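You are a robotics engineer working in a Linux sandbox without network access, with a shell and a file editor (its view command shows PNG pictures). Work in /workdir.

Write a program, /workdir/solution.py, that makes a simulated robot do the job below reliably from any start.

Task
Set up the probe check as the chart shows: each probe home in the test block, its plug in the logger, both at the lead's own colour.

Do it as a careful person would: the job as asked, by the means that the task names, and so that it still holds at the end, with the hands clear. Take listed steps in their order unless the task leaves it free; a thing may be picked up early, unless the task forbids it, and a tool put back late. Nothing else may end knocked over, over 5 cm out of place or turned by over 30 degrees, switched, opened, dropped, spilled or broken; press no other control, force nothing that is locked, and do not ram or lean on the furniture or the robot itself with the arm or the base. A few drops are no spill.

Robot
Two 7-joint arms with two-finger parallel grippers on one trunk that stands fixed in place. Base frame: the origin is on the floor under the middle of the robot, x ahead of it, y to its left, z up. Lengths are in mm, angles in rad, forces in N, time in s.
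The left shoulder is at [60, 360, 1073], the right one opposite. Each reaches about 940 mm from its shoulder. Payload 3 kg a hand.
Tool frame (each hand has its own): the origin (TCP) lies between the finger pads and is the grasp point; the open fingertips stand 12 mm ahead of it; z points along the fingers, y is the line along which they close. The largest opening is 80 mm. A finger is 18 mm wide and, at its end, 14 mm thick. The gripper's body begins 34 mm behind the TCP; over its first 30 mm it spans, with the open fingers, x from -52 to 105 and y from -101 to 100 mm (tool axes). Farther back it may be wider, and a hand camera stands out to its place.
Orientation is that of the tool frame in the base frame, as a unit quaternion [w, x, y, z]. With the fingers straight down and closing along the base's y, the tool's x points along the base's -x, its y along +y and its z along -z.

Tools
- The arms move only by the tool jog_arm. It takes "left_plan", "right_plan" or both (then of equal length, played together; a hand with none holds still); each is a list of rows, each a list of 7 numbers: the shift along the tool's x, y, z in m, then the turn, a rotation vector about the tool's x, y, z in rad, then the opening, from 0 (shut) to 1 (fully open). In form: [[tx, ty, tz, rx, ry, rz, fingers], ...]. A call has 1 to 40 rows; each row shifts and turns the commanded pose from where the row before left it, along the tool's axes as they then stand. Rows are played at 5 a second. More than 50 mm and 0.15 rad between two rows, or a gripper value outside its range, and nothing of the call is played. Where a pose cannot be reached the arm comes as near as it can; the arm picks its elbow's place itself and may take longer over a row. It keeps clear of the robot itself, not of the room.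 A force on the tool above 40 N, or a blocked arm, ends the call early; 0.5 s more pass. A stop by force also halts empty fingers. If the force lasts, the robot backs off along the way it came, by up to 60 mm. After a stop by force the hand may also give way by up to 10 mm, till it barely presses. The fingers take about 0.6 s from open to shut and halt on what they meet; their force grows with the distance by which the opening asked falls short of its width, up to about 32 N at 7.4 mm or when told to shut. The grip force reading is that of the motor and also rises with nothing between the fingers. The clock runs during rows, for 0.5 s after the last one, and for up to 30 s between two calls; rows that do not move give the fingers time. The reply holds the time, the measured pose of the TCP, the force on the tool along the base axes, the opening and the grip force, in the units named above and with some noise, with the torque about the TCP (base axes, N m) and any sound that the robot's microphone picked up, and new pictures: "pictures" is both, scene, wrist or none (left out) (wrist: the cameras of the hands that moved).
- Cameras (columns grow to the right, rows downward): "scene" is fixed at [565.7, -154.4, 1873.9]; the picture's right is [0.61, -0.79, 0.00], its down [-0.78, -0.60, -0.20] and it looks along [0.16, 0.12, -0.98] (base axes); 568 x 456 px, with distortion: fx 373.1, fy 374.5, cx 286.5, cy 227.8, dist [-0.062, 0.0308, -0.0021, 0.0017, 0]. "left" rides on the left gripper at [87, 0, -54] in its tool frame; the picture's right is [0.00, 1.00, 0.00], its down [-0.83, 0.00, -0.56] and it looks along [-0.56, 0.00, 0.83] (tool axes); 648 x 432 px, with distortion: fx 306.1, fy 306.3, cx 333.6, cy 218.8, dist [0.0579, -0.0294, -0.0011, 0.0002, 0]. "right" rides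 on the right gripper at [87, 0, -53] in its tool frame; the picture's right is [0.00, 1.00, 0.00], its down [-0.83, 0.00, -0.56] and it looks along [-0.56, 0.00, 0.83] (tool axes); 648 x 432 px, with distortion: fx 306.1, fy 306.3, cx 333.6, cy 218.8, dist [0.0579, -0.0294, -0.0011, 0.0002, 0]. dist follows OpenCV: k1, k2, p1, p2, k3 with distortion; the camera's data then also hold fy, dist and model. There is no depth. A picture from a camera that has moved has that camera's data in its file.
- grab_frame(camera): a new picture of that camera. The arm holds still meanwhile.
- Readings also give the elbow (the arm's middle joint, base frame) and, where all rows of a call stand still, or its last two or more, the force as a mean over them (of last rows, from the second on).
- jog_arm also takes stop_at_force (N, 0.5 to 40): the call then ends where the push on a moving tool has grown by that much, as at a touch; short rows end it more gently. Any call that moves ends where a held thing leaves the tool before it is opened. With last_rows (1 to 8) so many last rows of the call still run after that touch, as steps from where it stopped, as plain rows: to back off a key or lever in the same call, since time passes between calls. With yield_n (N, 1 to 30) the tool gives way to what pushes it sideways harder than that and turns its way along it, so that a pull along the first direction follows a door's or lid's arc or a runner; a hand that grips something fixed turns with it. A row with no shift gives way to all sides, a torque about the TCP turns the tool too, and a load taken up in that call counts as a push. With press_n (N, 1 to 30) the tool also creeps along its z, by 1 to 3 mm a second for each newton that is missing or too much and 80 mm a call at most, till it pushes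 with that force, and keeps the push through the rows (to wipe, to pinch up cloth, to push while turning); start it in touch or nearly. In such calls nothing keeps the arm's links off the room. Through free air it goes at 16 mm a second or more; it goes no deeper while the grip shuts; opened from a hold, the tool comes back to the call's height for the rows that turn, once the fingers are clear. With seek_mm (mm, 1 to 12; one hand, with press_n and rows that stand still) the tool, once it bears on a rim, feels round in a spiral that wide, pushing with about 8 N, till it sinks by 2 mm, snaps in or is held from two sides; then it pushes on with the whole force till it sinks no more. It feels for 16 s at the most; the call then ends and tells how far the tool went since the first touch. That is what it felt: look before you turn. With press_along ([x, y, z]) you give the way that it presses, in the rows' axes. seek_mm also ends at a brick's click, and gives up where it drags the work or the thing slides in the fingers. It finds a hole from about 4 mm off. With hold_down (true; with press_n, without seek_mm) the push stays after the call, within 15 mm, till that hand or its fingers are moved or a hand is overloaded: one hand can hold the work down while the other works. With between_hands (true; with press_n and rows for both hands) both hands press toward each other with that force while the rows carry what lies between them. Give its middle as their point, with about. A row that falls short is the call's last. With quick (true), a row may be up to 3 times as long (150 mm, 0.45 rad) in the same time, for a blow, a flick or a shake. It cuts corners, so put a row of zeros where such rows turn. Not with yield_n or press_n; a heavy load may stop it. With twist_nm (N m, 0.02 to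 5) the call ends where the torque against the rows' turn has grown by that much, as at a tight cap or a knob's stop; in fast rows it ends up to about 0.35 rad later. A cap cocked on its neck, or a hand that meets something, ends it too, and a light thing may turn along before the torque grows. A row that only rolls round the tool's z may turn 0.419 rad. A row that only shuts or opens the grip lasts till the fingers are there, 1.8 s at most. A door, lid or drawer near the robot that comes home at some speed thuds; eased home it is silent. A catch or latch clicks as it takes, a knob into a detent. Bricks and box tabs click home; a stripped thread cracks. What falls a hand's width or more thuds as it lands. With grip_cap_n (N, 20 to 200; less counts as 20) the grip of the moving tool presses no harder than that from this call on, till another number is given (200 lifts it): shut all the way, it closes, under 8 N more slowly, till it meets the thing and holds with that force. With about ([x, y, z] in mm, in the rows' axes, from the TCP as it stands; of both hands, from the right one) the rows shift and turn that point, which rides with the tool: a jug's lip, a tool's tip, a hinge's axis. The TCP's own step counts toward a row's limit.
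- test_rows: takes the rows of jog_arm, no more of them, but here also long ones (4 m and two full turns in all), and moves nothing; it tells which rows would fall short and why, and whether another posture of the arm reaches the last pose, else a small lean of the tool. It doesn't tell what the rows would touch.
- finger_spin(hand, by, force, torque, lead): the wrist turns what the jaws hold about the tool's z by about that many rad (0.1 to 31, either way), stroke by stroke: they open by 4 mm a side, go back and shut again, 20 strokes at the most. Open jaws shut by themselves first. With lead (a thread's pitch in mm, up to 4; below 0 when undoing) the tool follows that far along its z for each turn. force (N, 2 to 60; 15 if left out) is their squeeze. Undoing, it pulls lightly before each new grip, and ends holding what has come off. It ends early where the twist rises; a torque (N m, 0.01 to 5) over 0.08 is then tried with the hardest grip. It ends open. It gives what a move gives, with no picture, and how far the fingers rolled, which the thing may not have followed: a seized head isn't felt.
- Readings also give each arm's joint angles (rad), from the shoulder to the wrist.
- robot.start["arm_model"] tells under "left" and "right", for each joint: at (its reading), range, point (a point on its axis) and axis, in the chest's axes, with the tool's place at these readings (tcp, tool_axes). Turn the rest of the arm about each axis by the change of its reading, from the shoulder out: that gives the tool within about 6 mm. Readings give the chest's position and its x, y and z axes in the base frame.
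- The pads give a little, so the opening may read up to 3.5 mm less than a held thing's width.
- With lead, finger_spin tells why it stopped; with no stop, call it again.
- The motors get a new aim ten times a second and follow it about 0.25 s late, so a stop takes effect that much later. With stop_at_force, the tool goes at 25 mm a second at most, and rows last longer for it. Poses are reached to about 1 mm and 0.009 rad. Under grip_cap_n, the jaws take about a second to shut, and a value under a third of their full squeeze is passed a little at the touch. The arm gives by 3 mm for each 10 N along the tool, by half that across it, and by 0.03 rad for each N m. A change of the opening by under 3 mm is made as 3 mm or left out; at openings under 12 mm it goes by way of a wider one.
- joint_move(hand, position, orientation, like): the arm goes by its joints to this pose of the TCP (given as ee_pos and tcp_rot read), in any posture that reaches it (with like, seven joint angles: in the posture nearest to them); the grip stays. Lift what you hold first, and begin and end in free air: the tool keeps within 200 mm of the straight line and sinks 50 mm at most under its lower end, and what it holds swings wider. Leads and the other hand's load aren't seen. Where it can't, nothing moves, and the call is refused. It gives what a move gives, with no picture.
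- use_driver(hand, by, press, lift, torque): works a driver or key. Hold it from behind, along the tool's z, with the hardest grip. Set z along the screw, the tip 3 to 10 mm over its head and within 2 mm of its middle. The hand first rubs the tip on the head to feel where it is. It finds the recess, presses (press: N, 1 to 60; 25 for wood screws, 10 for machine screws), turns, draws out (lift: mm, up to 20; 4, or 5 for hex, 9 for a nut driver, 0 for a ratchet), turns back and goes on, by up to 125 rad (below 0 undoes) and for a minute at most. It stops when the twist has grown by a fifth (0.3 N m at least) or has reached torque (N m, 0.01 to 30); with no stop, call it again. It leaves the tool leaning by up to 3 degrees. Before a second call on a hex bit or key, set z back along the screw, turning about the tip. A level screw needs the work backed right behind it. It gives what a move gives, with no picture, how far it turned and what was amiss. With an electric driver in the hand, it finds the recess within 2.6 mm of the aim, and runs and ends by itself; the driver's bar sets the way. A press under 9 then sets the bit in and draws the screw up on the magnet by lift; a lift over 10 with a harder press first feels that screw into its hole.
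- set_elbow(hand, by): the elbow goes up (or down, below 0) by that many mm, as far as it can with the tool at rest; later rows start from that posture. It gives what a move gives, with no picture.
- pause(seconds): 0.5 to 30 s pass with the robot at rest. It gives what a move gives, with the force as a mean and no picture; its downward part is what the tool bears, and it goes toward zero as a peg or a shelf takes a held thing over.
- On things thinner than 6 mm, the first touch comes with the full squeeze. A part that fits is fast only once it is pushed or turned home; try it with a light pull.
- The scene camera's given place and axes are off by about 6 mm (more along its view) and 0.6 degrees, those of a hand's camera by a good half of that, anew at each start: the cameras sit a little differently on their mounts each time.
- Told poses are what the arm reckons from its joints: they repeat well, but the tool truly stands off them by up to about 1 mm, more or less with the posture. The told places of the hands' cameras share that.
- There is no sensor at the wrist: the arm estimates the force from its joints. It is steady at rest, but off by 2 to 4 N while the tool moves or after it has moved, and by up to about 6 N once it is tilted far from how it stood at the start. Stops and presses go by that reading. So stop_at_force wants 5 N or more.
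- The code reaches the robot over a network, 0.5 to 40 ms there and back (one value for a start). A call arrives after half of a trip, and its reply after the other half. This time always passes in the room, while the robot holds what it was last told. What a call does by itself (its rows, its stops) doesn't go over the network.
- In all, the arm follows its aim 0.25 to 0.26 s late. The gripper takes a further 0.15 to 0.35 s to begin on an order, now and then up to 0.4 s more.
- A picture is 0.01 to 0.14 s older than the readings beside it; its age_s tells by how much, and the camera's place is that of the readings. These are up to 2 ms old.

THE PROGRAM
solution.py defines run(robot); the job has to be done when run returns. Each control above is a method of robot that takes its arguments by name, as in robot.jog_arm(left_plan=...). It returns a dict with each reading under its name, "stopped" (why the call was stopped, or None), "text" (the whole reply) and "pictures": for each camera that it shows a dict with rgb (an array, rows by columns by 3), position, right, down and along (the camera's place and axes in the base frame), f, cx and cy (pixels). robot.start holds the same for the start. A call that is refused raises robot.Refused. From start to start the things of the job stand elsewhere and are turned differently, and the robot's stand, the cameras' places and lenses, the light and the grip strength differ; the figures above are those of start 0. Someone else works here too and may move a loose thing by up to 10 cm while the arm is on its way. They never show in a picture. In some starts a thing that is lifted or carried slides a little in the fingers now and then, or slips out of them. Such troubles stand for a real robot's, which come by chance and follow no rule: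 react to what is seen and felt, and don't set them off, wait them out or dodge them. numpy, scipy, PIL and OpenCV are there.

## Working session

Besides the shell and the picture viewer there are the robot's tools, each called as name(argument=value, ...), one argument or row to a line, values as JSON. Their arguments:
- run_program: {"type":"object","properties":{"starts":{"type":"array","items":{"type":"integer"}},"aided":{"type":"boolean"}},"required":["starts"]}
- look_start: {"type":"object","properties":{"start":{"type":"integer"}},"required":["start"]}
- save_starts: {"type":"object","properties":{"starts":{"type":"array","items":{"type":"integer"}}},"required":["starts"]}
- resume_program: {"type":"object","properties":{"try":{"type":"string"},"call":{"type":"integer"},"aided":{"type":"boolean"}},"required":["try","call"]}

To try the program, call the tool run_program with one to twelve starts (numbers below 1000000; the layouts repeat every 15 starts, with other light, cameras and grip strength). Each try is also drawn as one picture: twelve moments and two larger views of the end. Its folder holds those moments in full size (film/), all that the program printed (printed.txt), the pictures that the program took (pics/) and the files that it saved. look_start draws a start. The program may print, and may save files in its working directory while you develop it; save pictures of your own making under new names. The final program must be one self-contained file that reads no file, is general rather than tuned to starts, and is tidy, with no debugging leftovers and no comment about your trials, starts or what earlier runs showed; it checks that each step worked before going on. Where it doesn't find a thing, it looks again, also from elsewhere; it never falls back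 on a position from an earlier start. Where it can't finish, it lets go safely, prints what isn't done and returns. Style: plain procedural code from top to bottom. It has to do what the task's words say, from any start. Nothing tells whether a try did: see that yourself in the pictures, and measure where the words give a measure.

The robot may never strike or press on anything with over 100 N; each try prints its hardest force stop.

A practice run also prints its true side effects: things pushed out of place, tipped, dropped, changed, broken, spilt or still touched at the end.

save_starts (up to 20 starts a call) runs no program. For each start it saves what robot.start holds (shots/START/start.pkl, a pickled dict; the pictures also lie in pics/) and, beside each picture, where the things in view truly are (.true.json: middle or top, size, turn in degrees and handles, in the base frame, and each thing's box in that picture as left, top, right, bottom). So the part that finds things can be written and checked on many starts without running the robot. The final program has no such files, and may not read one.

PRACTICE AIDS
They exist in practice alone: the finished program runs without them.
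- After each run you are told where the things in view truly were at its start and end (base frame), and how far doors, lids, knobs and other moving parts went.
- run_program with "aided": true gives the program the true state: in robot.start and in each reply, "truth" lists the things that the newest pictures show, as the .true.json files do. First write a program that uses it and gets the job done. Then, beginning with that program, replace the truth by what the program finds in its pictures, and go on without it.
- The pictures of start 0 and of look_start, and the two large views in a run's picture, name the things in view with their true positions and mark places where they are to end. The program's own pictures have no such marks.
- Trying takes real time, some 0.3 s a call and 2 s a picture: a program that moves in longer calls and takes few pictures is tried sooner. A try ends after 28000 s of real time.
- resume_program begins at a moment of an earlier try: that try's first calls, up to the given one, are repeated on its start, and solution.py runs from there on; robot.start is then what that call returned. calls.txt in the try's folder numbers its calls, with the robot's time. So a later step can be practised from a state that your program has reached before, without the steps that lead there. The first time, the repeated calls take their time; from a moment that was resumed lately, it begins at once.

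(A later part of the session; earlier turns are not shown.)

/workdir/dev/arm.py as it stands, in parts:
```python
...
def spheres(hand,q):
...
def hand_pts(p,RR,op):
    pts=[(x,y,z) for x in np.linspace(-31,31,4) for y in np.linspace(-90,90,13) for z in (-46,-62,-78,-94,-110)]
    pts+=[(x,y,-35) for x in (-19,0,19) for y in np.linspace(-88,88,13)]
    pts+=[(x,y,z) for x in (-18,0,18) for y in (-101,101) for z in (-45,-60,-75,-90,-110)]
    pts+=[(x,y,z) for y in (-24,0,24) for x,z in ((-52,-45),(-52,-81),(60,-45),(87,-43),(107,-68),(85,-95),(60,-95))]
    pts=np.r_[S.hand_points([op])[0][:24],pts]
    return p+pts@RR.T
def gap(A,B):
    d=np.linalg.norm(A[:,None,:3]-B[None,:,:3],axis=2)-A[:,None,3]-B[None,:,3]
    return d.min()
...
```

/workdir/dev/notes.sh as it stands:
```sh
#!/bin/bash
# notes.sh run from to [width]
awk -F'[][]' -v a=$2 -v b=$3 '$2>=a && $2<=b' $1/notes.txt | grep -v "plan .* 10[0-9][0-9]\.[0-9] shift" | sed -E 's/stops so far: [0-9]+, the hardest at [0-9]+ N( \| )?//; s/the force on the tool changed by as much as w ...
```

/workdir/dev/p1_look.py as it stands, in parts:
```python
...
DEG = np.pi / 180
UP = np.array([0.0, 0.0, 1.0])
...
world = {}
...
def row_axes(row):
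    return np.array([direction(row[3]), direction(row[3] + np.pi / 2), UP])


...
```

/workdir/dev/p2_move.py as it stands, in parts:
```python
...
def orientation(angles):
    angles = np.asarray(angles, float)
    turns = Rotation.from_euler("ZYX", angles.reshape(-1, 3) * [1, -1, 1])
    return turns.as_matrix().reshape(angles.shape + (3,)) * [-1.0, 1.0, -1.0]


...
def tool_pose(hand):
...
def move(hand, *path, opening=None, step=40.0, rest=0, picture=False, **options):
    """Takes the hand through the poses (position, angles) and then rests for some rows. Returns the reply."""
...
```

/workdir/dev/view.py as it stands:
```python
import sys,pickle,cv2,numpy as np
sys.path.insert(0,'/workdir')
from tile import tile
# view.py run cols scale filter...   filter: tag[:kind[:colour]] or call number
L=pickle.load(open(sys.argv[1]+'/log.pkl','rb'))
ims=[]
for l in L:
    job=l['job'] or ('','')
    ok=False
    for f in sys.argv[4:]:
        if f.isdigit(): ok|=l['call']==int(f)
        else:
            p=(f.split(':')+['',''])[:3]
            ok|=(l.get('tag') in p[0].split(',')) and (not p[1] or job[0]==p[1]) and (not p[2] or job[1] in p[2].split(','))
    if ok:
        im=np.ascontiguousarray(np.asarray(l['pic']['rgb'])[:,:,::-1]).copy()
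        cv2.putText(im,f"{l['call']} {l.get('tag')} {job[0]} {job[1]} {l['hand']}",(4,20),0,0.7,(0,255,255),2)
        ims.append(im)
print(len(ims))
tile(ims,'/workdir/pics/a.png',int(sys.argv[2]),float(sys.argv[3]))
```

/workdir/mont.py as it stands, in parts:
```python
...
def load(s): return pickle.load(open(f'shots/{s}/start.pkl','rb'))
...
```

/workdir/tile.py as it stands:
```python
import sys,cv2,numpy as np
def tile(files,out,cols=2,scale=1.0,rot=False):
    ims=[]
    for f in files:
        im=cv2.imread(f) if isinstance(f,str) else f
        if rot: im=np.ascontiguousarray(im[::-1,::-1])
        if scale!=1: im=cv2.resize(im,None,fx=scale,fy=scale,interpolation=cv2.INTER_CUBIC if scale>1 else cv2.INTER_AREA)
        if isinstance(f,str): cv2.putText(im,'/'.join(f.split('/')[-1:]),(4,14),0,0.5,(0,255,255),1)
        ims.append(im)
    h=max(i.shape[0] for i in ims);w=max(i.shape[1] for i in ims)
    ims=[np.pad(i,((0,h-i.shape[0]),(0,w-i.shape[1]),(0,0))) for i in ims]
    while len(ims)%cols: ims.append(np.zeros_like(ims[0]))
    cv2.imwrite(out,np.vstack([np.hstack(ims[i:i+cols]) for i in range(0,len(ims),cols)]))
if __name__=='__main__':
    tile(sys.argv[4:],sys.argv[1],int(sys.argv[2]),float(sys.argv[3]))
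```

```bash
cd /workdir && cat > dev/sum.py <<'E'
import sys,re,glob
for run in sys.argv[1:]:
    print('##',run)
    line='';
    for l in open(run+'/notes.txt'):
        l=re.sub(r' +',' ',l.strip()); c=l.split(']')[0][1:]
        if '=====' in l:
            if line: print(line)
            w=l.split(); line=f"{c}@{float(w[-1]):.0f} {w[2]} {w[3] if len(w)>4 else ''}:"; continue
        if '] hover' in l: line+=' h'
        elif '] spot' in l: line+=' spot'+l.split('spot')[1].replace('. ',' ').replace(' 743.]',']').replace('[ ','[').replace(' ',',').strip(',')
        elif '] entered' in l: line+=' e'+f"{float(l.split('[')[2].split()[0]):.0f}"
        elif '] row None' in l: line+=' R?'
        elif '] hold' in l and float(l.split()[-1])<=0.6: line+=' H?'
        elif '] pushed' in l: line+=' SNAP'+f"{float(l.split('[')[2].split()[0]):.0f}"
        elif '] not snapped' in l: line+=' no'+f"{float(l.split('[')[2].split()[0]):.0f}"
        elif '] pressed' in l: line+=' P'+l.split()[2][0]+f"{float(l.split()[3]):.0f}"
        elif '] steady' in l: line+=' st'
        elif 'LOST' in l: line+=' LOST'+c
        elif '] !' in l: line+=' '+l.split('] ')[1]
        else:
            for k,v in(('leant','LEANT'),('blocked','BLOCK'),('limit at','F40'),('thud','THUD'),('out of reach','reach'),('left the','DROP'),('slip','SLIP')):
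                if k in l: line+=f' {v}{c}'
    print(line)
E
python dev/sum.py runs/013*
```

```text
## runs/013_start16
19@56 probe orange: h spot[588,-368],0.8 st R? e6 SNAP42
48@127 probe green: h spot[590,304],1.2 st e5 SNAP40
78@201 probe yellow: h spot[586,202],3.7 R? e6 no32 st PT3
116@295 survey :
122@315 plug yellow: h st e5 SNAP16
145@366 plug green: h st e5 SNAP15
168@419 plug orange: h st e5 SNAP15
## runs/013_start21
19@57 probe orange: h spot[584,-390],2.4 st e5 F4039 no46 st F4062 PF4 st BLOCK73 PT0
85@194 probe green: h spot[586,240],2.7 st e6 SNAP42
115@270 probe purple: h spot[586,-284],5.5 e6 no33 st PT2
153@369 survey :
159@389 plug purple: h st e4 F40178 SNAP17
182@442 plug green: h st reach193 reach194 reach195 reach196 e-4 reach199 reach200 reach201 reach202 e-5 reach205 reach206 reach207 reach208 e-4 reach211 reach212 reach213 reach214 e-4 reach217 reach218 reach219 reach220 e-5 spot[660,174],1.4 h st reach238 reach240 reach241 e-8 reach244 reach245 reach246 reach247 e-5 reach250 reach251 reach252 reach253 e-5
## runs/013_start23
19@60 probe orange: h spot[584,-390],2.0 st F4038 e3 SNAP43
49@129 probe green: h spot[588,222],2.1 st e7 SNAP39
78@202 probe purple: h spot[586,-270],3.5 e7 no34 st PT3
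116@298 survey :
122@318 plug purple: h st e5 SNAP18
145@367 plug green: h st e5 F40165 SNAP17
171@422 plug orange: h st e5 SNAP15
## runs/013_start27
19@56 probe green: h spot[592,260],1.4 st e6 F4041 no44 st F4069 PF21 st F4089 PF16 LOST92
103@230 probe orange: h spot[584,-352],2.7 st e6 SNAP42
133@306 probe purple: h spot[596,-248],5.8 e8 no31 st F40166 F40169 PF5 st PT1
192@439 survey :
198@458 plug purple: h st e6 no22 e5 SNAP16
233@529 plug orange: h st e6 SNAP17
```

```bash
cd /workdir && n(){ dev/notes.sh runs/013_start$1 $2 $3 ${4:-200} | sed -E 's/the force on the tool passed.*/F40/; s/ \| stopped in//' ; }; n 21 28 45; echo; n 21 54 66; echo; n 21 190 197 330; echo; n 23 36 40
```

```text
[28] r 87.9 [570.8 -352.7 1070.7] [0.7 54.7 0.2] err [0. -0.6 0.7] F [0.3, -0.4, -2.5] o 12.4 
[29] r 91.7 [584. -176.8 888.7] [0.1 12.1 -0.2] err [-0.2 -1.5 -1.3] F [-0.4, 0.2, 0.2] o 12.4 
[30] r 93.6 [593.3 -173. 835.4] [-0. 11.4 0.1] err [-0.4 0.9 0.4] F [-0.5, 0.4, 0.8] o 12.4 
[30] row (([0.07, -0.06, 0.23, 0.]), 267)
[30] hold [-0.01 -0.08 7.43] yaw 0.04 pitch 10.06 share 0.88
[30] steady [705.24 1.05 803.75] 0 18 104.53456122899013
[31] l 98.5 [707.3 8.2 815.1] [-0.4 0.1 -33.1] err [2. 1.2 1.4] F [1.8, -0.2, -2.4] o 0.0 
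[32] l 100.2 [704.8 0.3 803.] [-0.3 0.1 -33.1] err [-0.4 -0.7 5.3] F [2.2, -0.5, -0.5] o 0.0 stopped in row 6 (left hand): TOUCH
[33] l 102.0 [704.8 0.2 802.7] [-0.4 0.4 -33.1] err F [-9.3, 3.7, 27.5] o 0.0 
[34] r 105.7 [609.6 -174.9 768.7] [-0.3 10. 0.] err [0.7 -0.1 -0.4] F [-0.5, 0.3, 0.3] H[-8.8, 3.4, 26.9] o 12.4 
[34] row (([-0.16, -0.08, -0.03, -0.]), 111)
[34] hold [-0.25 0.2 8.39] yaw 0.09 pitch 11.04 share 0.72
[34] offset [-13.29 0.51 -2.41] [0.52 -1.06]
[35] r 108.0 [614.3 -175.4 771.5] [-0.3 10. 0.] err [-0.6 0.1 0.4] F [-0.2, -0.2, -0.2] H[-9.1, 3.6, 27.2] o 12.4 
[35] row (([-0.01, -0.13, 0.23, 0.]), 125)
[35] hold [0.27 -0.16 8.42] yaw 0.01 pitch 11.5 share 0.85
[35] offset [-9.23 -0.24 -0.45]
[36] r 109.6 [619.3 -175.2 771.8] [-0.3 10. 0.] err [0.8 0. -0.2] F [-0.3, 0.2, -0.7] H[-8.9, 3.4, 27.3] o 12.4 
[36] offset [-4.23 0.02 -0.15]
[37] r 110.5 [621.5 -175.3 771.3] [-0.3 10. 0.] err [-0. -0.1 -0.7] F [-0.4, 0.0, -0.1] H[-8.9, 3.4, 27.1] o 12.4 
[37] offset [-2.03 -0.06 -0.65]
[38] r 112.3 [628.9 -175.4 771.] [-0.2 9.6 0.1] err [-0.6 -0. -0.6] F [-1.9, 1.3, -3.1] H[-8.9, 3.4, 27.4] o 12.4 
[38] row (([0.5 , 0.31, -0.01, -0.]), 104)
[38] hold [0.31 -0.04 7.45] yaw 0.02 pitch 10.54 share 0.75
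[38] entered [4.68 -0.1 0.65]
[39] r 114.4 [639.5 -175.6 770.5] [-0.2 10. 0.1] err [-4.4 -0.3 0.3] F [2.7, 0.3, -2.7] o 12.4 stopped in row 5 (left hand): F40
[40] r 115.9 [651.1 -175.9 769.5] [-0.2 9.9 0.] err [-3.4 -0.2 -0.3] F [-7.8, -1.2, -0.5] o 12.4 
[41] r 117.0 [656.7 -177. 769.2] [0. 9.8 -0.1] err [0.4 -1. -0.5] F [-7.2, -2.1, -2.0] o 12.4 
[42] r 118.0 [659.4 -177.2 768.8] [0.2 9.6 -0.1] err [-0.3 -0.4 -0.6] F [-8.7, -5.1, -1.2] o 12.4 
[43] r 118.9 [662.1 -177.9 768.9] [0.4 9.6 -0.1] err [-0.3 -0.4 -0.5] F [-8.0, -5.4, -2.7] o 12.4 
[44] r 119.9 [665.3 -178.3 769.] [0.6 9.5 -0.2] err [0.2 -0.4 -0.2] F [-8.2, -5.7, -3.0] o 12.6 
[45] r 120.8 [668.2 -178.9 769.] [0.8 9.5 -0.3] err [-0.1 -0.6 -0.3] F [-7.3, -6.3, -4.8] o 12.6 

[54] l 143.0 [716.7 1.2 804.2] [5. 12.3 -32.9] err F [-6.3, 2.5, 27.8] o 0.0 
[55] r 144.1 [635.9 -184. 796.1] [4.7 5.7 -0.] err [-0.2 -0.6 -0.4] F [-0.1, -0.4, -0.2] H[-6.5, 2.5, 27.5] o 21.4 
[56] r 146.2 [635.8 -183.7 766.6] [4.6 6.2 0.3] err [-0.3 -0.3 0.1] F [0.4, -0.7, -0.1] H[-6.3, 2.5, 27.7] o 21.4 
[57] r 148.5 [637.4 -182.8 766.] [4.6 6. -0.4] err [0.3 0.5 -0.5] F [-2.1, -1.2, -0.3] H[-5.9, 2.3, 27.3] o 9.0 
[58] r 149.6 [637.5 -182.8 766.] [4.6 6. -0.4] err F [-2.2, -1.1, 0.0] H[-5.9, 2.3, 27.6] o 9.0 
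[59] r 151.1 [638.7 -183.3 765.3] [4.6 5.3 -0.3] err [-13.3 -1.7 -0.7] F [0.2, 0.3, -0.3] H[-6.8, 2.4, 28.3] o 9.0 stopped in row 4 (right hand): TOUCH
[60] r 152.4 [639.4 -182.8 765.6] [4.6 5.4 -0.3] err [-12.6 -0.6 0.3] F [-2.9, -1.2, 1.2] H[-6.3, 2.4, 27.8] o 9.0 stopped in row 4 (right hand): TOUCH
[61] r 153.7 [640.4 -182.7 765.8] [4.6 5.6 -0.5] err [-11.6 -0.9 0.2] F [-2.6, -1.7, 0.4] H[-8.2, 3.8, 30.2] o 9.0 stopped in row 4 (right hand): TOUCH
[62] r 155.0 [641.8 -182.8 764.5] [4.6 5.2 -0.2] err [-10.2 -1. -1.3] F [-2.9, -1.3, 1.4] o 9.0 stopped in row 4 (left hand): F40
[63] r 156.5 [647.5 -183.4 764.9] [4.8 4.9 -0.3] err [-4.5 -1.4 0.4] F [-3.3, -0.8, 1.7] o 9.0 stopped in row 4 (right hand): TOUCH
[64] r 157.7 [647.8 -183.4 764.4] [4.8 4.5 -0.3] err [-4.3 -0.4 -0.5] F [-18.8, -2.9, 4.9] o 9.0 
[65] r 158.8 [651.2 -183.5 764.4] [4.8 4.3 -0.3] err [-0.9 -0.4 0.] F [-21.9, -5.3, 5.9] o 9.0 
[66] r 159.8 [654.9 -183.7 764.4] [4.8 4.3 -0.3] err [0.7 -0.4 0.] F [-21.5, -5.8, 7.0] o 9.0 
[66] pressed False 3.93681462493862

[190] r 468.8 [808.5 -182.3 892.7] [4.6 -0.3 42.9] err [-1.7 1.6 -1.1] F [0.4, -1.4, 0.4] o 0.0 
[191] r 470.5 [809.7 -177.7 883.] [4.1 0.2 43.2] err [-0.1 0.2 5.2] F [0.7, -0.7, 1.7] o 0.0 stopped in row 5 (right hand): TOUCH
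[192] r 472.2 [809.7 -177.8 882.7] [4. 0.4 43.4] err F [-10.5, -1.6, 28.4] o 0.0 
[193] l 474.3 [714.7 -8.9 865.6] [5.2 11.2 -0.3] err [-10. 0.5 36.4] F [-0.6, -0.1, 0.4] H[-10.2, -2.1, 28.4] o 11.5 left hand out of reach, approached as far as the arm can: row 4 (row 4: joint 1 at its end (1 is at the shoulder); short by 4.0 mm and 0.0 rad) | 
[193] row (([0.15, -0.12, 0.28, 0.]), 268)
[193] hold [-2.22 -0.45 9.32] yaw -0.18 pitch 12.16 share 0.87
[193] offset [-25.72 1.65 36.08] [0.74 -0.91]
[194] l 476.6 [715.8 -8.5 865.3] [5.2 11.4 -0.3] err [-16.7 0.7 35.8] F [0.3, -0.3, 0.2] H[-10.0, -1.7, 28.3] o 11.5 left hand out of reach, approached as far as the arm can: row 1 (row 1: joint 1 at its end (1 is at the shoulder); short by 3.0 mm and 0.0 rad) | 
[194] row (([-0.06, 0.13, 0.15, 0.]), 267)
[194] hold [-2.14 -0.08 9.5] yaw -0.1 pitch 12.29 share 0.98
[194] offset [-24.55 2.25 35.43]
[195] l 478.4 [717.2 -7.4 862.8] [5.2 11.4 -0.3] err [-18.3 1.9 32.9] F [-0.1, 0.9, -0.6] H[-9.9, -1.5, 28.7] o 11.5 left hand out of reach, approached as far as the arm can: row 1 (row 1: joint 1 at its end (1 is at the shoulder); short by 18.0 mm and 0.0 rad) | 
[195] offset [-23.07 3.25 32.93]
[196] l 479.2 [717.2 -6.9 861.9] [5.2 11.4 -0.3] err [-21.3 2.2 32.] F [0.6, -0.1, 0.2] H[-9.4, -1.9, 28.1] o 11.5 left hand out of reach, approached as far as the arm can: row 1 (row 1: joint 1 at its end (1 is at the shoulder); short by 38.0 mm and 0.0 rad) | 
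[196] offset [-23.03 3.75 32.03]
[197] l 482.7 [735.7 7.5 853.8] [7.2 11.3 -0.9] err [-10.6 14.1 7.9] F [1.9, -1.4, 0.0] H[-9.6, -1.5, 28.3] o 11.5 
[197] row (([0.15, -0.03, -0.01, 0.]), 225)
[197] hold [-1.88 -0.23 9.] yaw -0.28 pitch 12.26 share 0.94
[197] entered [-3.99 17.45 24.38]

[36] r 111.3 [619.6 -130.4 771.5] [0.9 11.1 -0.1] err [0.9 0.4 0.2] F [-1.9, -1.5, -1.2] H[-10.1, 3.5, 28.2] o 12.2 
[36] offset [-4.12 0.35 0.2]
[37] r 112.2 [621.5 -130.8 771.] [0.9 11.1 -0.1] err [-0.2 -0.1 -0.3] F [-2.1, -0.3, 0.0] H[-10.1, 3.6, 27.9] o 12.2 
[37] offset [-2.23 -0.09 -0.3]
[38] r 113.5 [627.4 -130.5 770.1] [0.9 11. -0.1] err [-2.3 0.1 -1.1] F [-0.8, -0.9, 0.3] o 12.2 stopped in row 4 (left hand): F40
[39] r 114.6 [627.2 -130.3 770.1] [0.9 11. -0.1] err F [-0.7, -0.9, 0.4] o 12.2 
[39] row (([0.18, 0.31, 0.28, -0.]), 103)
[39] hold [2.69 0.09 6.97] yaw 0.04 pitch 10.57 share 0.89
[39] entered [2.65 0.02 0.69]
[40] r 117.0 [641.6 -130.2 769.6] [1. 11. -0.1] err [-0.6 -0. -0.2] F [-7.4, -0.4, 1.5] o 12.2 
```

```bash
cd /workdir && n(){ dev/notes.sh runs/013_start$1 $2 $3 ${4:-200} | sed -E 's/the force on the tool passed.*/F40/; s/ \| stopped in//' ; }; python - <<'E'
import pickle
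J=pickle.load(open('/workdir/runs/013_start21/joints.pkl','rb'))
last=None
for c,l,r,*_ in J:
    if (c<200 and c>150 or c<125 and c>80) and (last is None or max(abs(a-b) for a,b in zip(l,last))>0.12): print(c,l); last=l
E
n 27 38 48; n 27 54 72
```

```text
81 [0.063, 0.944, 0.541, 1.752, 0.454, -0.105, -0.208]
84 [-0.148, 0.7, 0.693, 2.037, 0.483, -0.096, -0.215]
87 [0.176, 0.398, 0.133, 1.758, 0.01, 1.189, 0.298]
88 [-0.058, 0.405, 0.405, 2.272, 0.106, 0.445, -1.4]
89 [0.007, 0.572, 0.356, 2.231, 0.054, 0.311, -1.367]
93 [-0.258, -0.185, 0.656, 2.199, 0.456, 0.145, -0.356]
94 [-0.293, -0.286, 0.511, 2.304, 0.501, 0.145, -0.375]
95 [1.426, -0.204, -0.951, 2.663, 0.543, -0.445, -0.545]
96 [1.614, 0.932, -1.112, 1.859, 0.97, 0.833, 0.084]
97 [1.529, 1.061, -1.037, 1.752, 1.035, 0.831, 0.218]
102 [1.408, 1.185, -0.935, 1.63, 1.093, 0.775, 0.211]
107 [1.299, 1.232, -0.929, 1.489, 1.052, 0.826, 0.234]
116 [2.096, 0.808, -2.389, 2.726, 0.576, 1.138, -0.735]
119 [2.529, -0.73, -2.304, 2.033, -0.553, 0.616, -0.993]
120 [2.552, -0.925, -2.32, 1.96, -0.803, 0.593, -0.826]
123 [2.459, -0.909, -2.197, 1.981, -0.833, 0.679, -0.789]
124 [2.169, 0.0, -1.915, 2.049, 0.024, 0.124, -0.024]
151 [2.843, -1.091, -2.36, 1.744, -0.274, 0.141, 0.337]
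152 [2.606, -0.908, -2.217, 1.969, -0.257, 0.19, 0.332]
155 [2.615, -0.625, -2.159, 1.744, -0.452, 1.264, 0.604]
156 [2.662, -0.721, -2.166, 1.587, -0.649, 1.155, 0.639]
157 [0.688, -0.953, -0.899, 2.71, -0.735, 1.243, 0.33]
166 [2.813, -1.223, -2.142, 1.26, -0.361, 0.798, 0.405]
180 [2.649, -1.098, -2.04, 1.372, -0.339, 0.871, 0.408]
184 [2.648, -0.578, -2.332, 2.164, -0.998, 0.73, 1.95]
185 [2.625, -0.784, -2.349, 2.086, -1.229, 0.752, 2.049]
189 [2.855, -1.332, -1.782, 1.424, -1.513, 1.314, 1.213]
193 [2.855, -1.62, -1.546, 1.381, -1.805, 1.508, 1.189]
199 [2.857, -1.723, -1.499, 1.365, -1.929, 1.52, 1.162]
[38] l 109.4 [612.3 3. 768.3] [-0.5 10.9 -0.1] err [0.1 0.4 -0.1] F [1.7, -1.7, -1.1] H[-7.1, -0.4, 27.6] o 12.2 
[38] offset [-1.95 0.38 -0.12]
[39] l 112.0 [620.7 2.3 768.] [-0.5 11.3 -0.1] err [0.5 -0.4 -0.4] F [3.5, -1.2, 0.2] H[-7.5, -0.5, 28.3] o 12.2 
[39] row (([-0.09, -0.38, -0.15, -0.]), 100)
[39] hold [3.49 -0.3 6.02] yaw 0.11 pitch 9.45 share 0.89
[39] entered [6.47 -0.13 0.68]
[40] l 114.4 [630.4 2.1 767.3] [-0.5 10.6 0.] err [-5.3 0.1 -0.4] F [-16.3, 4.5, 5.2] H[-5.4, -0.2, 25.8] o 12.2 
[41] l 115.3 [633.7 3. 767.1] [-0.6 10.4 0.1] err [-11.7 0.4 -1.3] F [3.1, 0.3, 0.9] H[-0.1, 5.8, 10.5] o 12.2 stopped in row 2 (right hand): F40
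[42] l 116.8 [638.2 3. 766.9] [-0.8 9.6 0.3] err [-8.2 0.4 -0.9] F [6.6, -1.3, -0.3] o 12.2 stopped in row 4 (left hand): TOUCH
[43] l 118.1 [640.7 2.2 767.4] [-0.6 10. 0.2] err [-5.8 -0.2 -0.5] F [-12.2, 2.7, 2.2] o 12.2 
[44] l 119.2 [646.4 2. 767.3] [-0.8 9.9 0.2] err [-0. -0.5 -1.] F [-12.1, 0.5, -0.2] o 12.2 
[45] l 120.2 [650.6 2.6 767.7] [-1.1 9.8 0.2] err [1.2 0.4 -0.3] F [-8.8, 0.4, -0.4] o 12.2 
[46] l 121.1 [652.3 2.2 767.7] [-1.1 9.8 0.2] err [-1.3 -0.4 -0.5] F [-10.4, 1.5, 0.1] o 12.2 
[47] l 122.1 [655.2 2. 767.9] [-1.1 9.8 0.2] err [-0.1 -0.5 -0.4] F [-10.5, 1.0, -0.6] o 12.6 
[48] l 123.0 [656.2 1.2 768.1] [-1.1 9.6 0.2] err [-2. -1.1 -0.2] F [-17.0, 1.3, -0.6] o 12.6 
[54] l 135.1 [614.8 2.9 823.] [-0.7 6.3 -0.1] err [0.1 0.3 0.4] F [0.6, -1.0, -1.0] o 50.4 
[54] row (([21.51, -1.77, 0.46, -0.04]), 249)
[54] stands out [24. -0. -0.] 1.2 outline [25. -1. 1.5]
[54] steady [703.92 -174.69 805.67] 0 18 157.211086403374
[55] r 138.8 [703.2 -181.2 814.9] [-3.1 -0.1 42.8] err [-0.4 -0.5 -0.8] F [2.4, 0.5, 0.9] o 0.0 
[56] r 140.7 [703.6 -174.4 804.6] [-3.1 -0.1 42.8] err [-0.3 0.3 4.9] F [2.6, 0.6, 1.7] o 0.0 stopped in row 6 (right hand): TOUCH
[57] r 142.4 [703.6 -174.9 803.6] [-3.5 0.1 43.] err F [-7.0, -0.2, 27.4] o 0.0 
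[58] l 143.6 [614.7 5.1 797.9] [-3.4 6. -0.1] err [0.2 0.4 -0.2] F [0.8, 0.6, -1.1] H[-7.5, -0.2, 27.6] o 21.6 
[59] l 145.5 [614.2 4.4 768.2] [-3.4 6. -0.1] err [-0.3 -0.3 0.1] F [2.8, 0.5, -1.4] H[-7.2, -0.2, 27.5] o 21.6 
[60] l 147.1 [615.6 4.5 767.8] [-2.9 6.1 0.] err [0.1 -0.2 -0.3] F [1.3, -0.8, -0.6] H[-7.1, -0.1, 27.6] o 9.0 
[61] l 148.2 [615.6 4.5 767.8] [-2.9 6.1 0.] err F [1.5, -0.8, -0.5] H[-7.1, -0.1, 27.5] o 9.0 
[62] l 149.9 [621.2 3.9 767.6] [-3. 5.3 0.1] err [-19.3 0.8 -0.2] F [-4.1, 1.3, -0.4] H[-6.5, 0.0, 27.5] o 9.0 stopped in row 5 (left hand): TOUCH
[63] l 151.2 [621.2 3. 766.7] [-3.1 4.8 0.4] err [-19.3 0.2 -0.9] F [-6.3, 2.1, 2.0] H[-8.3, -0.6, 30.6] o 9.0 stopped in row 4 (left hand): TOUCH
[64] l 152.5 [621.4 2.9 766.2] [-3.2 4.2 0.5] err [-19. 1. -0.5] F [-3.5, 1.6, 1.8] H[-7.7, -0.2, 29.6] o 9.0 stopped in row 4 (left hand): TOUCH
[65] l 153.8 [621.6 2.6 765.6] [-3.2 3.8 0.5] err [-18.8 0.8 -0.6] F [-5.5, 3.2, 2.1] H[-7.6, -0.3, 29.4] o 9.4 stopped in row 4 (left hand): TOUCH
[66] l 155.0 [622.1 3. 764.8] [-3.2 2.8 0.7] err [-18.3 1.5 -0.8] F [-7.6, 4.5, 3.5] H[-7.9, -0.8, 29.7] o 9.4 stopped in row 4 (left hand): TOUCH
[67] l 156.3 [622.2 2.9 764.6] [-3.2 2.2 0.7] err [-18.2 1. -0.2] F [-8.1, 4.9, 3.7] H[-7.1, -0.5, 29.0] o 9.4 stopped in row 3 (left hand): TOUCH
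[68] l 157.6 [622.3 2.8 764.4] [-3.1 1.5 0.7] err [-18.1 1. -0.2] F [-7.9, 4.1, 3.2] H[-6.8, -0.4, 28.7] o 9.4 stopped in row 4 (left hand): TOUCH
[69] l 158.8 [622.2 2.7 763.3] [-3. 0.7 0.9] err [-18.2 0.9 -1.1] F [-8.8, 2.8, 2.4] o 9.4 stopped in row 4 (left hand): F40
[69] pressed False 21.12599980552388
[70] l 160.2 [618.7 2.5 762.4] [-3. 0.7 0.9] err [1.5 -0.5 -0.9] F [2.2, -0.2, -1.8] o 20.2 
[71] r 162.1 [700.4 -236.5 887.9] [-3.5 0.1 43.] err [-0.9 0.8 -2.2] F [1.2, 2.4, 0.5] o 0.0 
[72] l 163.5 [618.5 1.8 812.2] [-3. 0.7 0.9] err [0.3 -0. -0.1] F [0.6, 0.2, -1.4] o 20.2 
```

```bash
cd /workdir && python dev/view.py runs/013_start27 4 0.7 entered:probe:green part astride seated:probe
```

```text
10
```

View /workdir/pics/a.png

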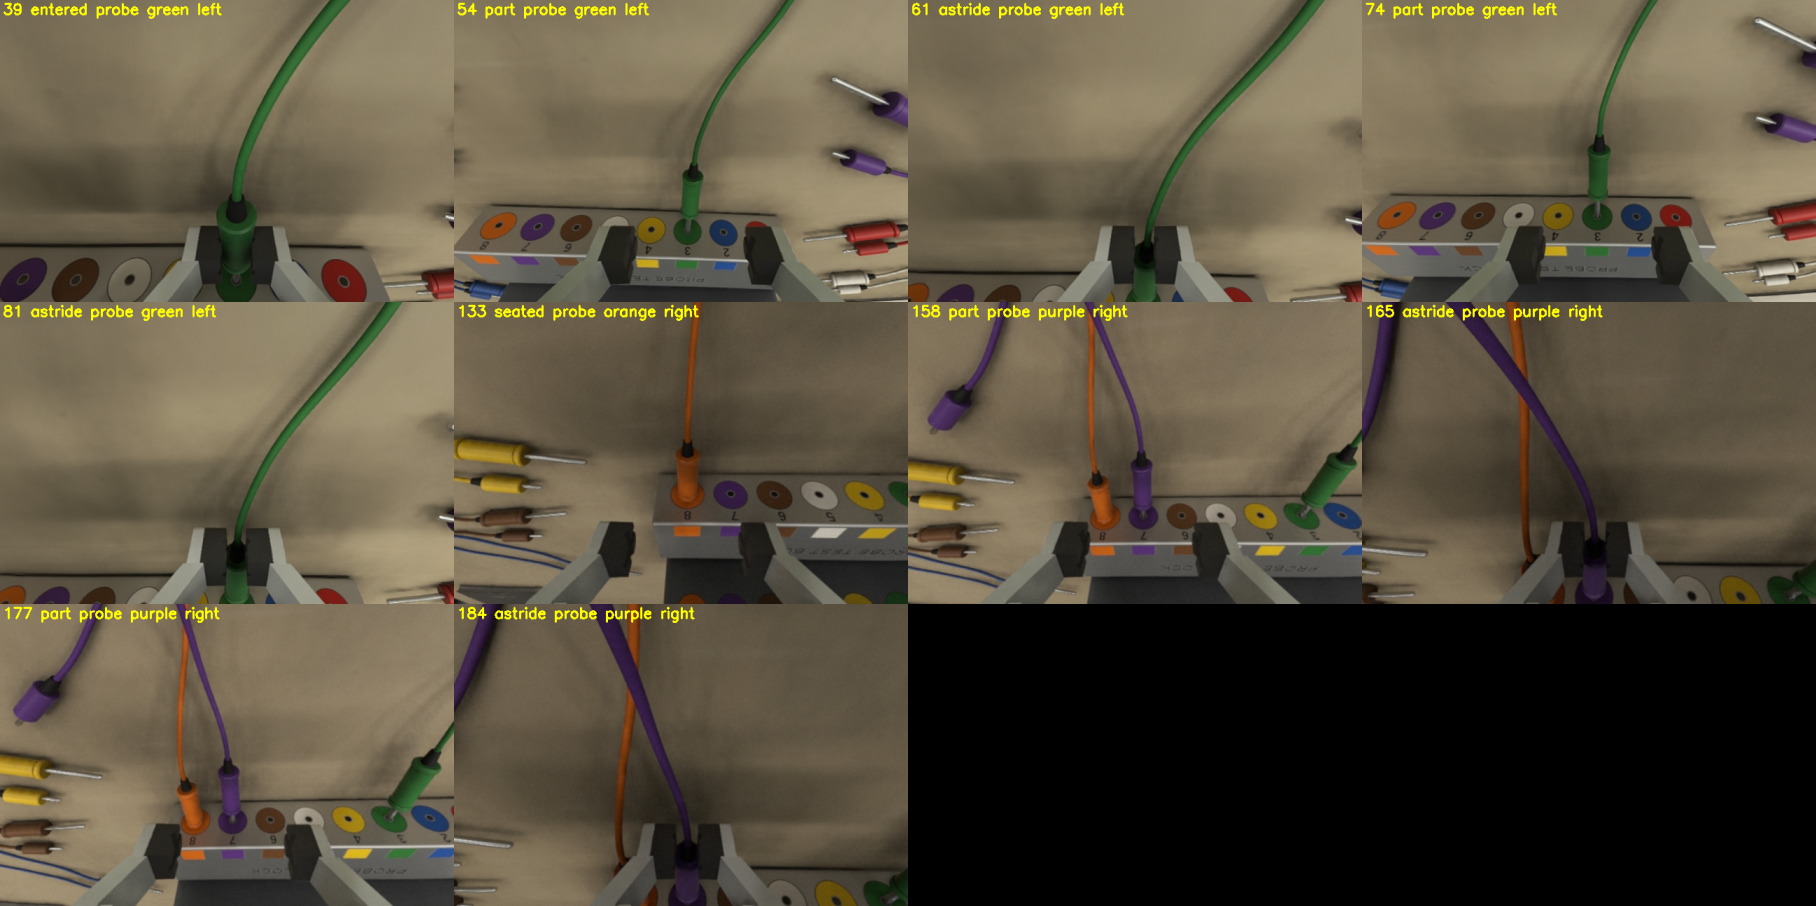

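```bash
cd /workdir && python - <<'E'
import pickle,sys,numpy as np
sys.path.insert(0,'dev')
from arm import *
for s in (16,21,23,27):
    J=pickle.load(open(f'/workdir/runs/013_start{s}/joints.pkl','rb'))
    print(s,'q3 L',' '.join(f"{j[1][2]:.1f}" for j in J[::6]))
    print(s,'q3 R',' '.join(f"{j[2][2]:.1f}" for j in J[::6]))
    g=[]
    for c,l,r,ol,orr in J:
        a,p,RR=spheres('left',l);ha=hand_pts(p,RR,ol);b,p,RR=spheres('right',r);hb=hand_pts(p,RR,orr)
        z=lambda h:np.c_[h,np.zeros(len(h))]
        g.append((gap(a,b),min(gap(a,z(hb)),gap(z(ha),b)),gap(z(ha),z(hb))))
    g=np.array(g);print('  gaps',g.min(0).round(),g.argmin(0)+1)
E
cat > dev/x1.py <<'E'
import pickle
def run(robot):
    st=pickle.load(open('/workdir/runs/013_start27/log.pkl','rb')) if False else None
    world.update(robot=robot, reading=robot.start, grip={'left':0.0,'right':0.0})
    p,a=tool_pose('right')
    move('right',(p+2*UP,a),rest=1)
    r=move('right',rest=6,press_n=18,press_along=(-UP@orientation(a)).tolist(),hold_down=True)
    p0,a=tool_pose('left'); ax=row_axes([0,0,0,-0.5*DEG]); base=p0-6.47*ax[0]
    for off in ((0,0),(0,1),(0,-1),(1,0),(-1,0),(0,2),(0,-2),(2,0),(-2,0)):
        for d in (7,8.5,10):
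            move('left',(base+[d,*off]@ax,tool_pose('left')[1]),step=4,rest=1)
        out=[]
        for i in range(9):
            p,a=tool_pose('left')
            r=move('left',(p+1.5*ax[0],a),rest=1)
            o=ax@(tool_pose('left')[0]-base);F=r['left_wrist_force']
            out.append(f"{o[0]:.1f},{o[1]:.1f},{o[2]:.1f}:{F[0]:.0f},{F[1]:.0f},{F[2]:.0f}"+('!' if r['stopped'] else ''))
            if F[0]<-11: break
        print(off,round(tool_pose('left')[1][1]/DEG,1),' '.join(out),'H',r['right_wrist_force'][2])
E
cat dev/p1_look.py dev/p2_move.py | grep -v '#DEBUG$' > solution.py; cat dev/x1.py >> solution.py; sed -n 38,41p runs/013_start27/calls.txt
```

```text
16 q3 L 0.1 0.3 -0.0 -0.0 -0.0 0.2 0.2 0.2 0.2 0.2 2.4 2.5 2.5 2.4 2.3 2.3 2.3 2.5 2.5 2.5 2.3 2.7 2.5 2.5 2.5 2.3 2.5 2.5 2.3 2.3 0.9 0.9 2.3
16 q3 R -0.2 -0.1 0.3 0.4 0.6 2.1 2.2 2.2 0.8 0.8 2.4 2.4 2.4 0.9 2.5 2.1 2.2 0.8 0.8 0.9 2.0 0.8 0.8 0.8 0.9 0.8 0.8 0.8 0.9 0.5 0.4 0.4 0.6
  gaps [43. 63. 28.] [ 44 141 142]
21 q3 L 0.1 0.3 -0.0 -0.0 -0.0 0.3 0.3 0.3 0.3 0.4 0.4 0.4 0.5 0.5 0.7 0.3 -1.0 -0.9 -0.9 -1.0 -2.3 -0.9 -0.8 -2.5 -2.4 -2.4 -0.9 -0.9 -2.1 -2.1 -2.0 -2.4 -1.5 -1.5 -1.6 -1.6 -1.6 -1.6 -1.7 -1.7 -1.6 -1.6 -1.6
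21 q3 R -0.1 -0.1 0.3 0.3 0.5 2.1 2.2 2.2 2.1 2.2 2.2 2.2 2.1 2.5 2.4 2.3 2.3 1.0 1.0 1.1 0.7 0.7 0.7 0.7 2.4 2.4 0.7 0.1 0.3 0.3 0.3 0.1 0.2 0.2 0.2 0.2 0.2 0.2 0.1 0.2 0.2 0.2 0.2
  gaps [-0. 35. 23.] [73 84 74]
23 q3 L 0.1 0.4 0.1 0.1 0.1 0.3 0.3 0.3 0.3 0.3 -1.0 -0.9 -0.9 -2.4 -2.4 -0.7 -0.6 -0.9 -2.1 -2.0 -0.9 -0.9 -2.1 -2.1 -2.0 -2.1 -2.1 -2.1 -2.0 -1.0 -1.8 -1.8 -1.7
23 q3 R -0.2 -0.2 0.2 0.2 0.5 2.1 2.2 2.2 2.1 0.8 0.8 2.4 2.4 2.3 0.9 0.9 0.9 2.1 2.2 2.2 1.9 2.0 2.2 2.2 2.1 0.8 0.8 0.8 0.8 0.1 0.4 0.4 0.4
  gaps [19. 63. 30.] [88 89 46]
27 q3 L 0.1 0.3 -0.0 -0.0 0.3 2.1 2.2 2.2 2.2 2.1 2.2 2.2 2.1 2.2 2.2 2.2 2.1 2.1 0.8 0.8 2.4 2.4 2.3 0.7 -0.4 -0.3 -0.7 -2.3 -2.3 -2.2 -2.4 -2.4 -2.2 -0.9 -2.1 -2.1 -2.1 -2.1 -2.1 -0.9 -1.9 -1.7 -1.7 -1.1
27 q3 R -0.2 -0.2 0.2 0.3 0.1 0.1 0.3 0.3 0.3 0.3 0.3 0.3 0.1 0.2 0.2 0.2 0.0 0.0 0.5 2.1 2.2 2.2 2.1 0.9 0.9 0.9 0.9 2.2 2.2 2.1 2.1 2.2 0.8 1.9 2.1 2.2 2.2 2.2 2.2 2.0 2.0 2.2 2.2 0.8
  gaps [ 0. 35. 15.] [118 131 127]
38 109.4 s jog_arm
39 112.0 s jog_arm
40 114.4 s jog_arm
41 115.3 s jog_arm
```

resume_program(
  try="013_start27",
  call=39,
  aided=true,
)

```text
start 27: the program ran to its end; ended at 204 s after 91 calls; force stops 0; side effects: pc block is still touched; pc green probe is still touched; picture: runs/014_start27/film.png
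truly, at the start (base frame, mm): red lead middle [706.0, 295.0, 743.0]; red probe middle [729.0, 163.0, 747.0], turned 16.0 degrees; red plug middle [759.0, 195.0, 746.0], turned 18.0 degrees; blue lead middle [829.0, -405.0, 743.0]; blue probe middle [888.0, -286.0, 747.0], turned 147.0 degrees; blue plug middle [908.0, -324.0, 746.0], turned -35.0 degrees; green lead middle [552.0, 360.0, 743.0]; green probe middle [585.0, 231.0, 747.0], turned -157.0 degrees; green plug middle [615.0, 266.0, 746.0], turned 23.0 degrees; yellow lead middle [640.0, -409.0, 743.0]; yellow probe middle [653.0, -276.0, 747.0], turned 166.0 degrees; yellow plug middle [686.0, -305.0, 746.0], turned -14.0 degrees; white lead middle [832.0, 328.0, 743.0]; white probe middle [844.0, 195.0, 747.0], turned -166.0 degrees; white plug middle [880.0, 225.0, 746.0], turned 14.0 degrees; brown lead middle [750.0, -460.0, 743.0]
truly, at the end (base frame, mm): red lead middle [706.0, 295.0, 743.0]; red probe middle [729.0, 163.0, 747.0], turned 16.0 degrees; red plug middle [759.0, 195.0, 746.0], turned 18.0 degrees; blue lead middle [829.0, -405.0, 743.0]; blue probe middle [888.0, -286.0, 747.0], turned 147.0 degrees; blue plug middle [908.0, -324.0, 746.0], turned -35.0 degrees; green lead middle [528.0, 110.0, 743.0]; green probe middle [640.0, 1.0, 761.0], turned -102.0 degrees; green plug middle [606.0, 259.0, 747.0], turned 140.0 degrees; yellow lead middle [640.0, -409.0, 743.0]; white lead middle [832.0, 328.0, 743.0]; white probe middle [844.0, 195.0, 747.0], turned -166.0 degrees; white plug middle [880.0, 225.0, 746.0], turned 14.0 degrees; brown lead middle [750.0, -460.0, 743.0]; purple lead middle [655.0, 236.0, 743.0]; purple probe middle [587.0, 121.0, 747.0], turned -23.0 degrees
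(0, 0) 10.6 11.3,0.2,-0.2:1,-2,-2 12.9,0.1,-0.7:1,-2,-2 13.3,-0.0,-0.6:-2,-2,-2 13.8,-0.0,-0.5:-4,-2,-1 14.3,-0.0,-0.4:-8,-1,-0 14.5,-0.1,-0.3:-11,-1,0 16.4,-0.2,-0.4:-15,1,3 H 17.6
(0, 1) 10.9 11.8,-0.1,1.2:1,-0,-3 12.8,-0.1,1.6:1,2,-5 14.0,-0.1,1.5:-0,2,-4 15.9,-0.3,1.4:0,1,-4 17.0,-0.3,1.5:-2,2,-3 17.7,-0.3,1.6:-3,3,-2 20.3,-0.3,1.6:-1,1,-3 21.9,-0.2,1.7:-1,1,-3 23.6,-0.2,1.6:-1,1,-3 H 18.1
(0, -1) 10.9 11.0,0.2,-1.9:-4,-1,-0 11.8,-0.1,-2.0:-8,1,1 11.9,-0.1,-2.3:-12,2,4 H 17.5
(1, 0) 10.8 10.9,0.9,0.3:1,-3,-2 12.3,1.0,0.3:0,-3,-2 13.4,1.1,0.1:0,-4,-2 15.2,1.0,0.5:-2,-3,-2 15.7,0.9,0.6:-4,-3,-1 16.5,1.0,0.2:-6,-3,-1 17.7,0.8,0.0:-6,-2,-0 18.4,0.7,0.1:-8,-3,0 21.5,0.6,0.4:-4,-2,-2 H 18.0
(-1, 0) 10.7 10.7,-0.7,0.1:-0,2,-1 12.6,-0.6,0.0:-1,1,-0 13.8,-0.8,0.0:0,2,-1 14.5,-0.6,0.0:-3,2,0 15.4,-0.7,0.2:-5,3,1 15.5,-0.8,0.1:-10,4,3 15.7,-0.9,0.2:-13,6,2 H 17.4
(0, 2) 10.9 12.1,-0.2,2.4:2,-1,-2 13.5,-0.1,2.3:0,-1,-2 15.0,0.3,2.2:0,-2,-2 16.3,0.1,2.2:-0,-2,-2 17.5,-0.1,2.2:-2,-0,-2 18.1,-0.3,2.0:-4,0,-2 19.8,0.0,2.1:-2,-1,-1 22.1,-0.2,2.1:-1,-1,-2 23.4,-0.1,2.3:-2,-1,-2 H 18.0
(0, -2) 11.1 10.5,-0.2,-2.5:-6,1,2 10.6,-0.3,-2.7:-9,1,2 11.1,-0.3,-2.7:-12,2,3 H 17.8
(2, 0) 10.8 10.0,1.4,0.2:-2,-3,-3 12.0,1.1,0.3:-1,-4,-1 13.2,1.3,0.1:-1,-4,0 15.2,1.3,0.2:-3,-5,0 15.7,1.2,0.3:-4,-4,0 16.0,0.9,0.3:-7,-4,1 17.9,0.9,0.3:-8,-4,1 18.6,0.8,0.2:-9,-4,1 21.0,1.0,0.2:-7,-6,1 H 17.8
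(-2, 0) 11.0 10.9,-1.1,-0.3:-1,5,-0 12.4,-1.0,-0.5:-2,6,-1 13.1,-0.8,-0.4:-3,5,-1 14.1,-1.1,-0.4:-5,6,1 14.4,-1.0,-0.3:-7,6,-0 14.5,-1.2,-0.4:-13,8,2 H 17.2
```

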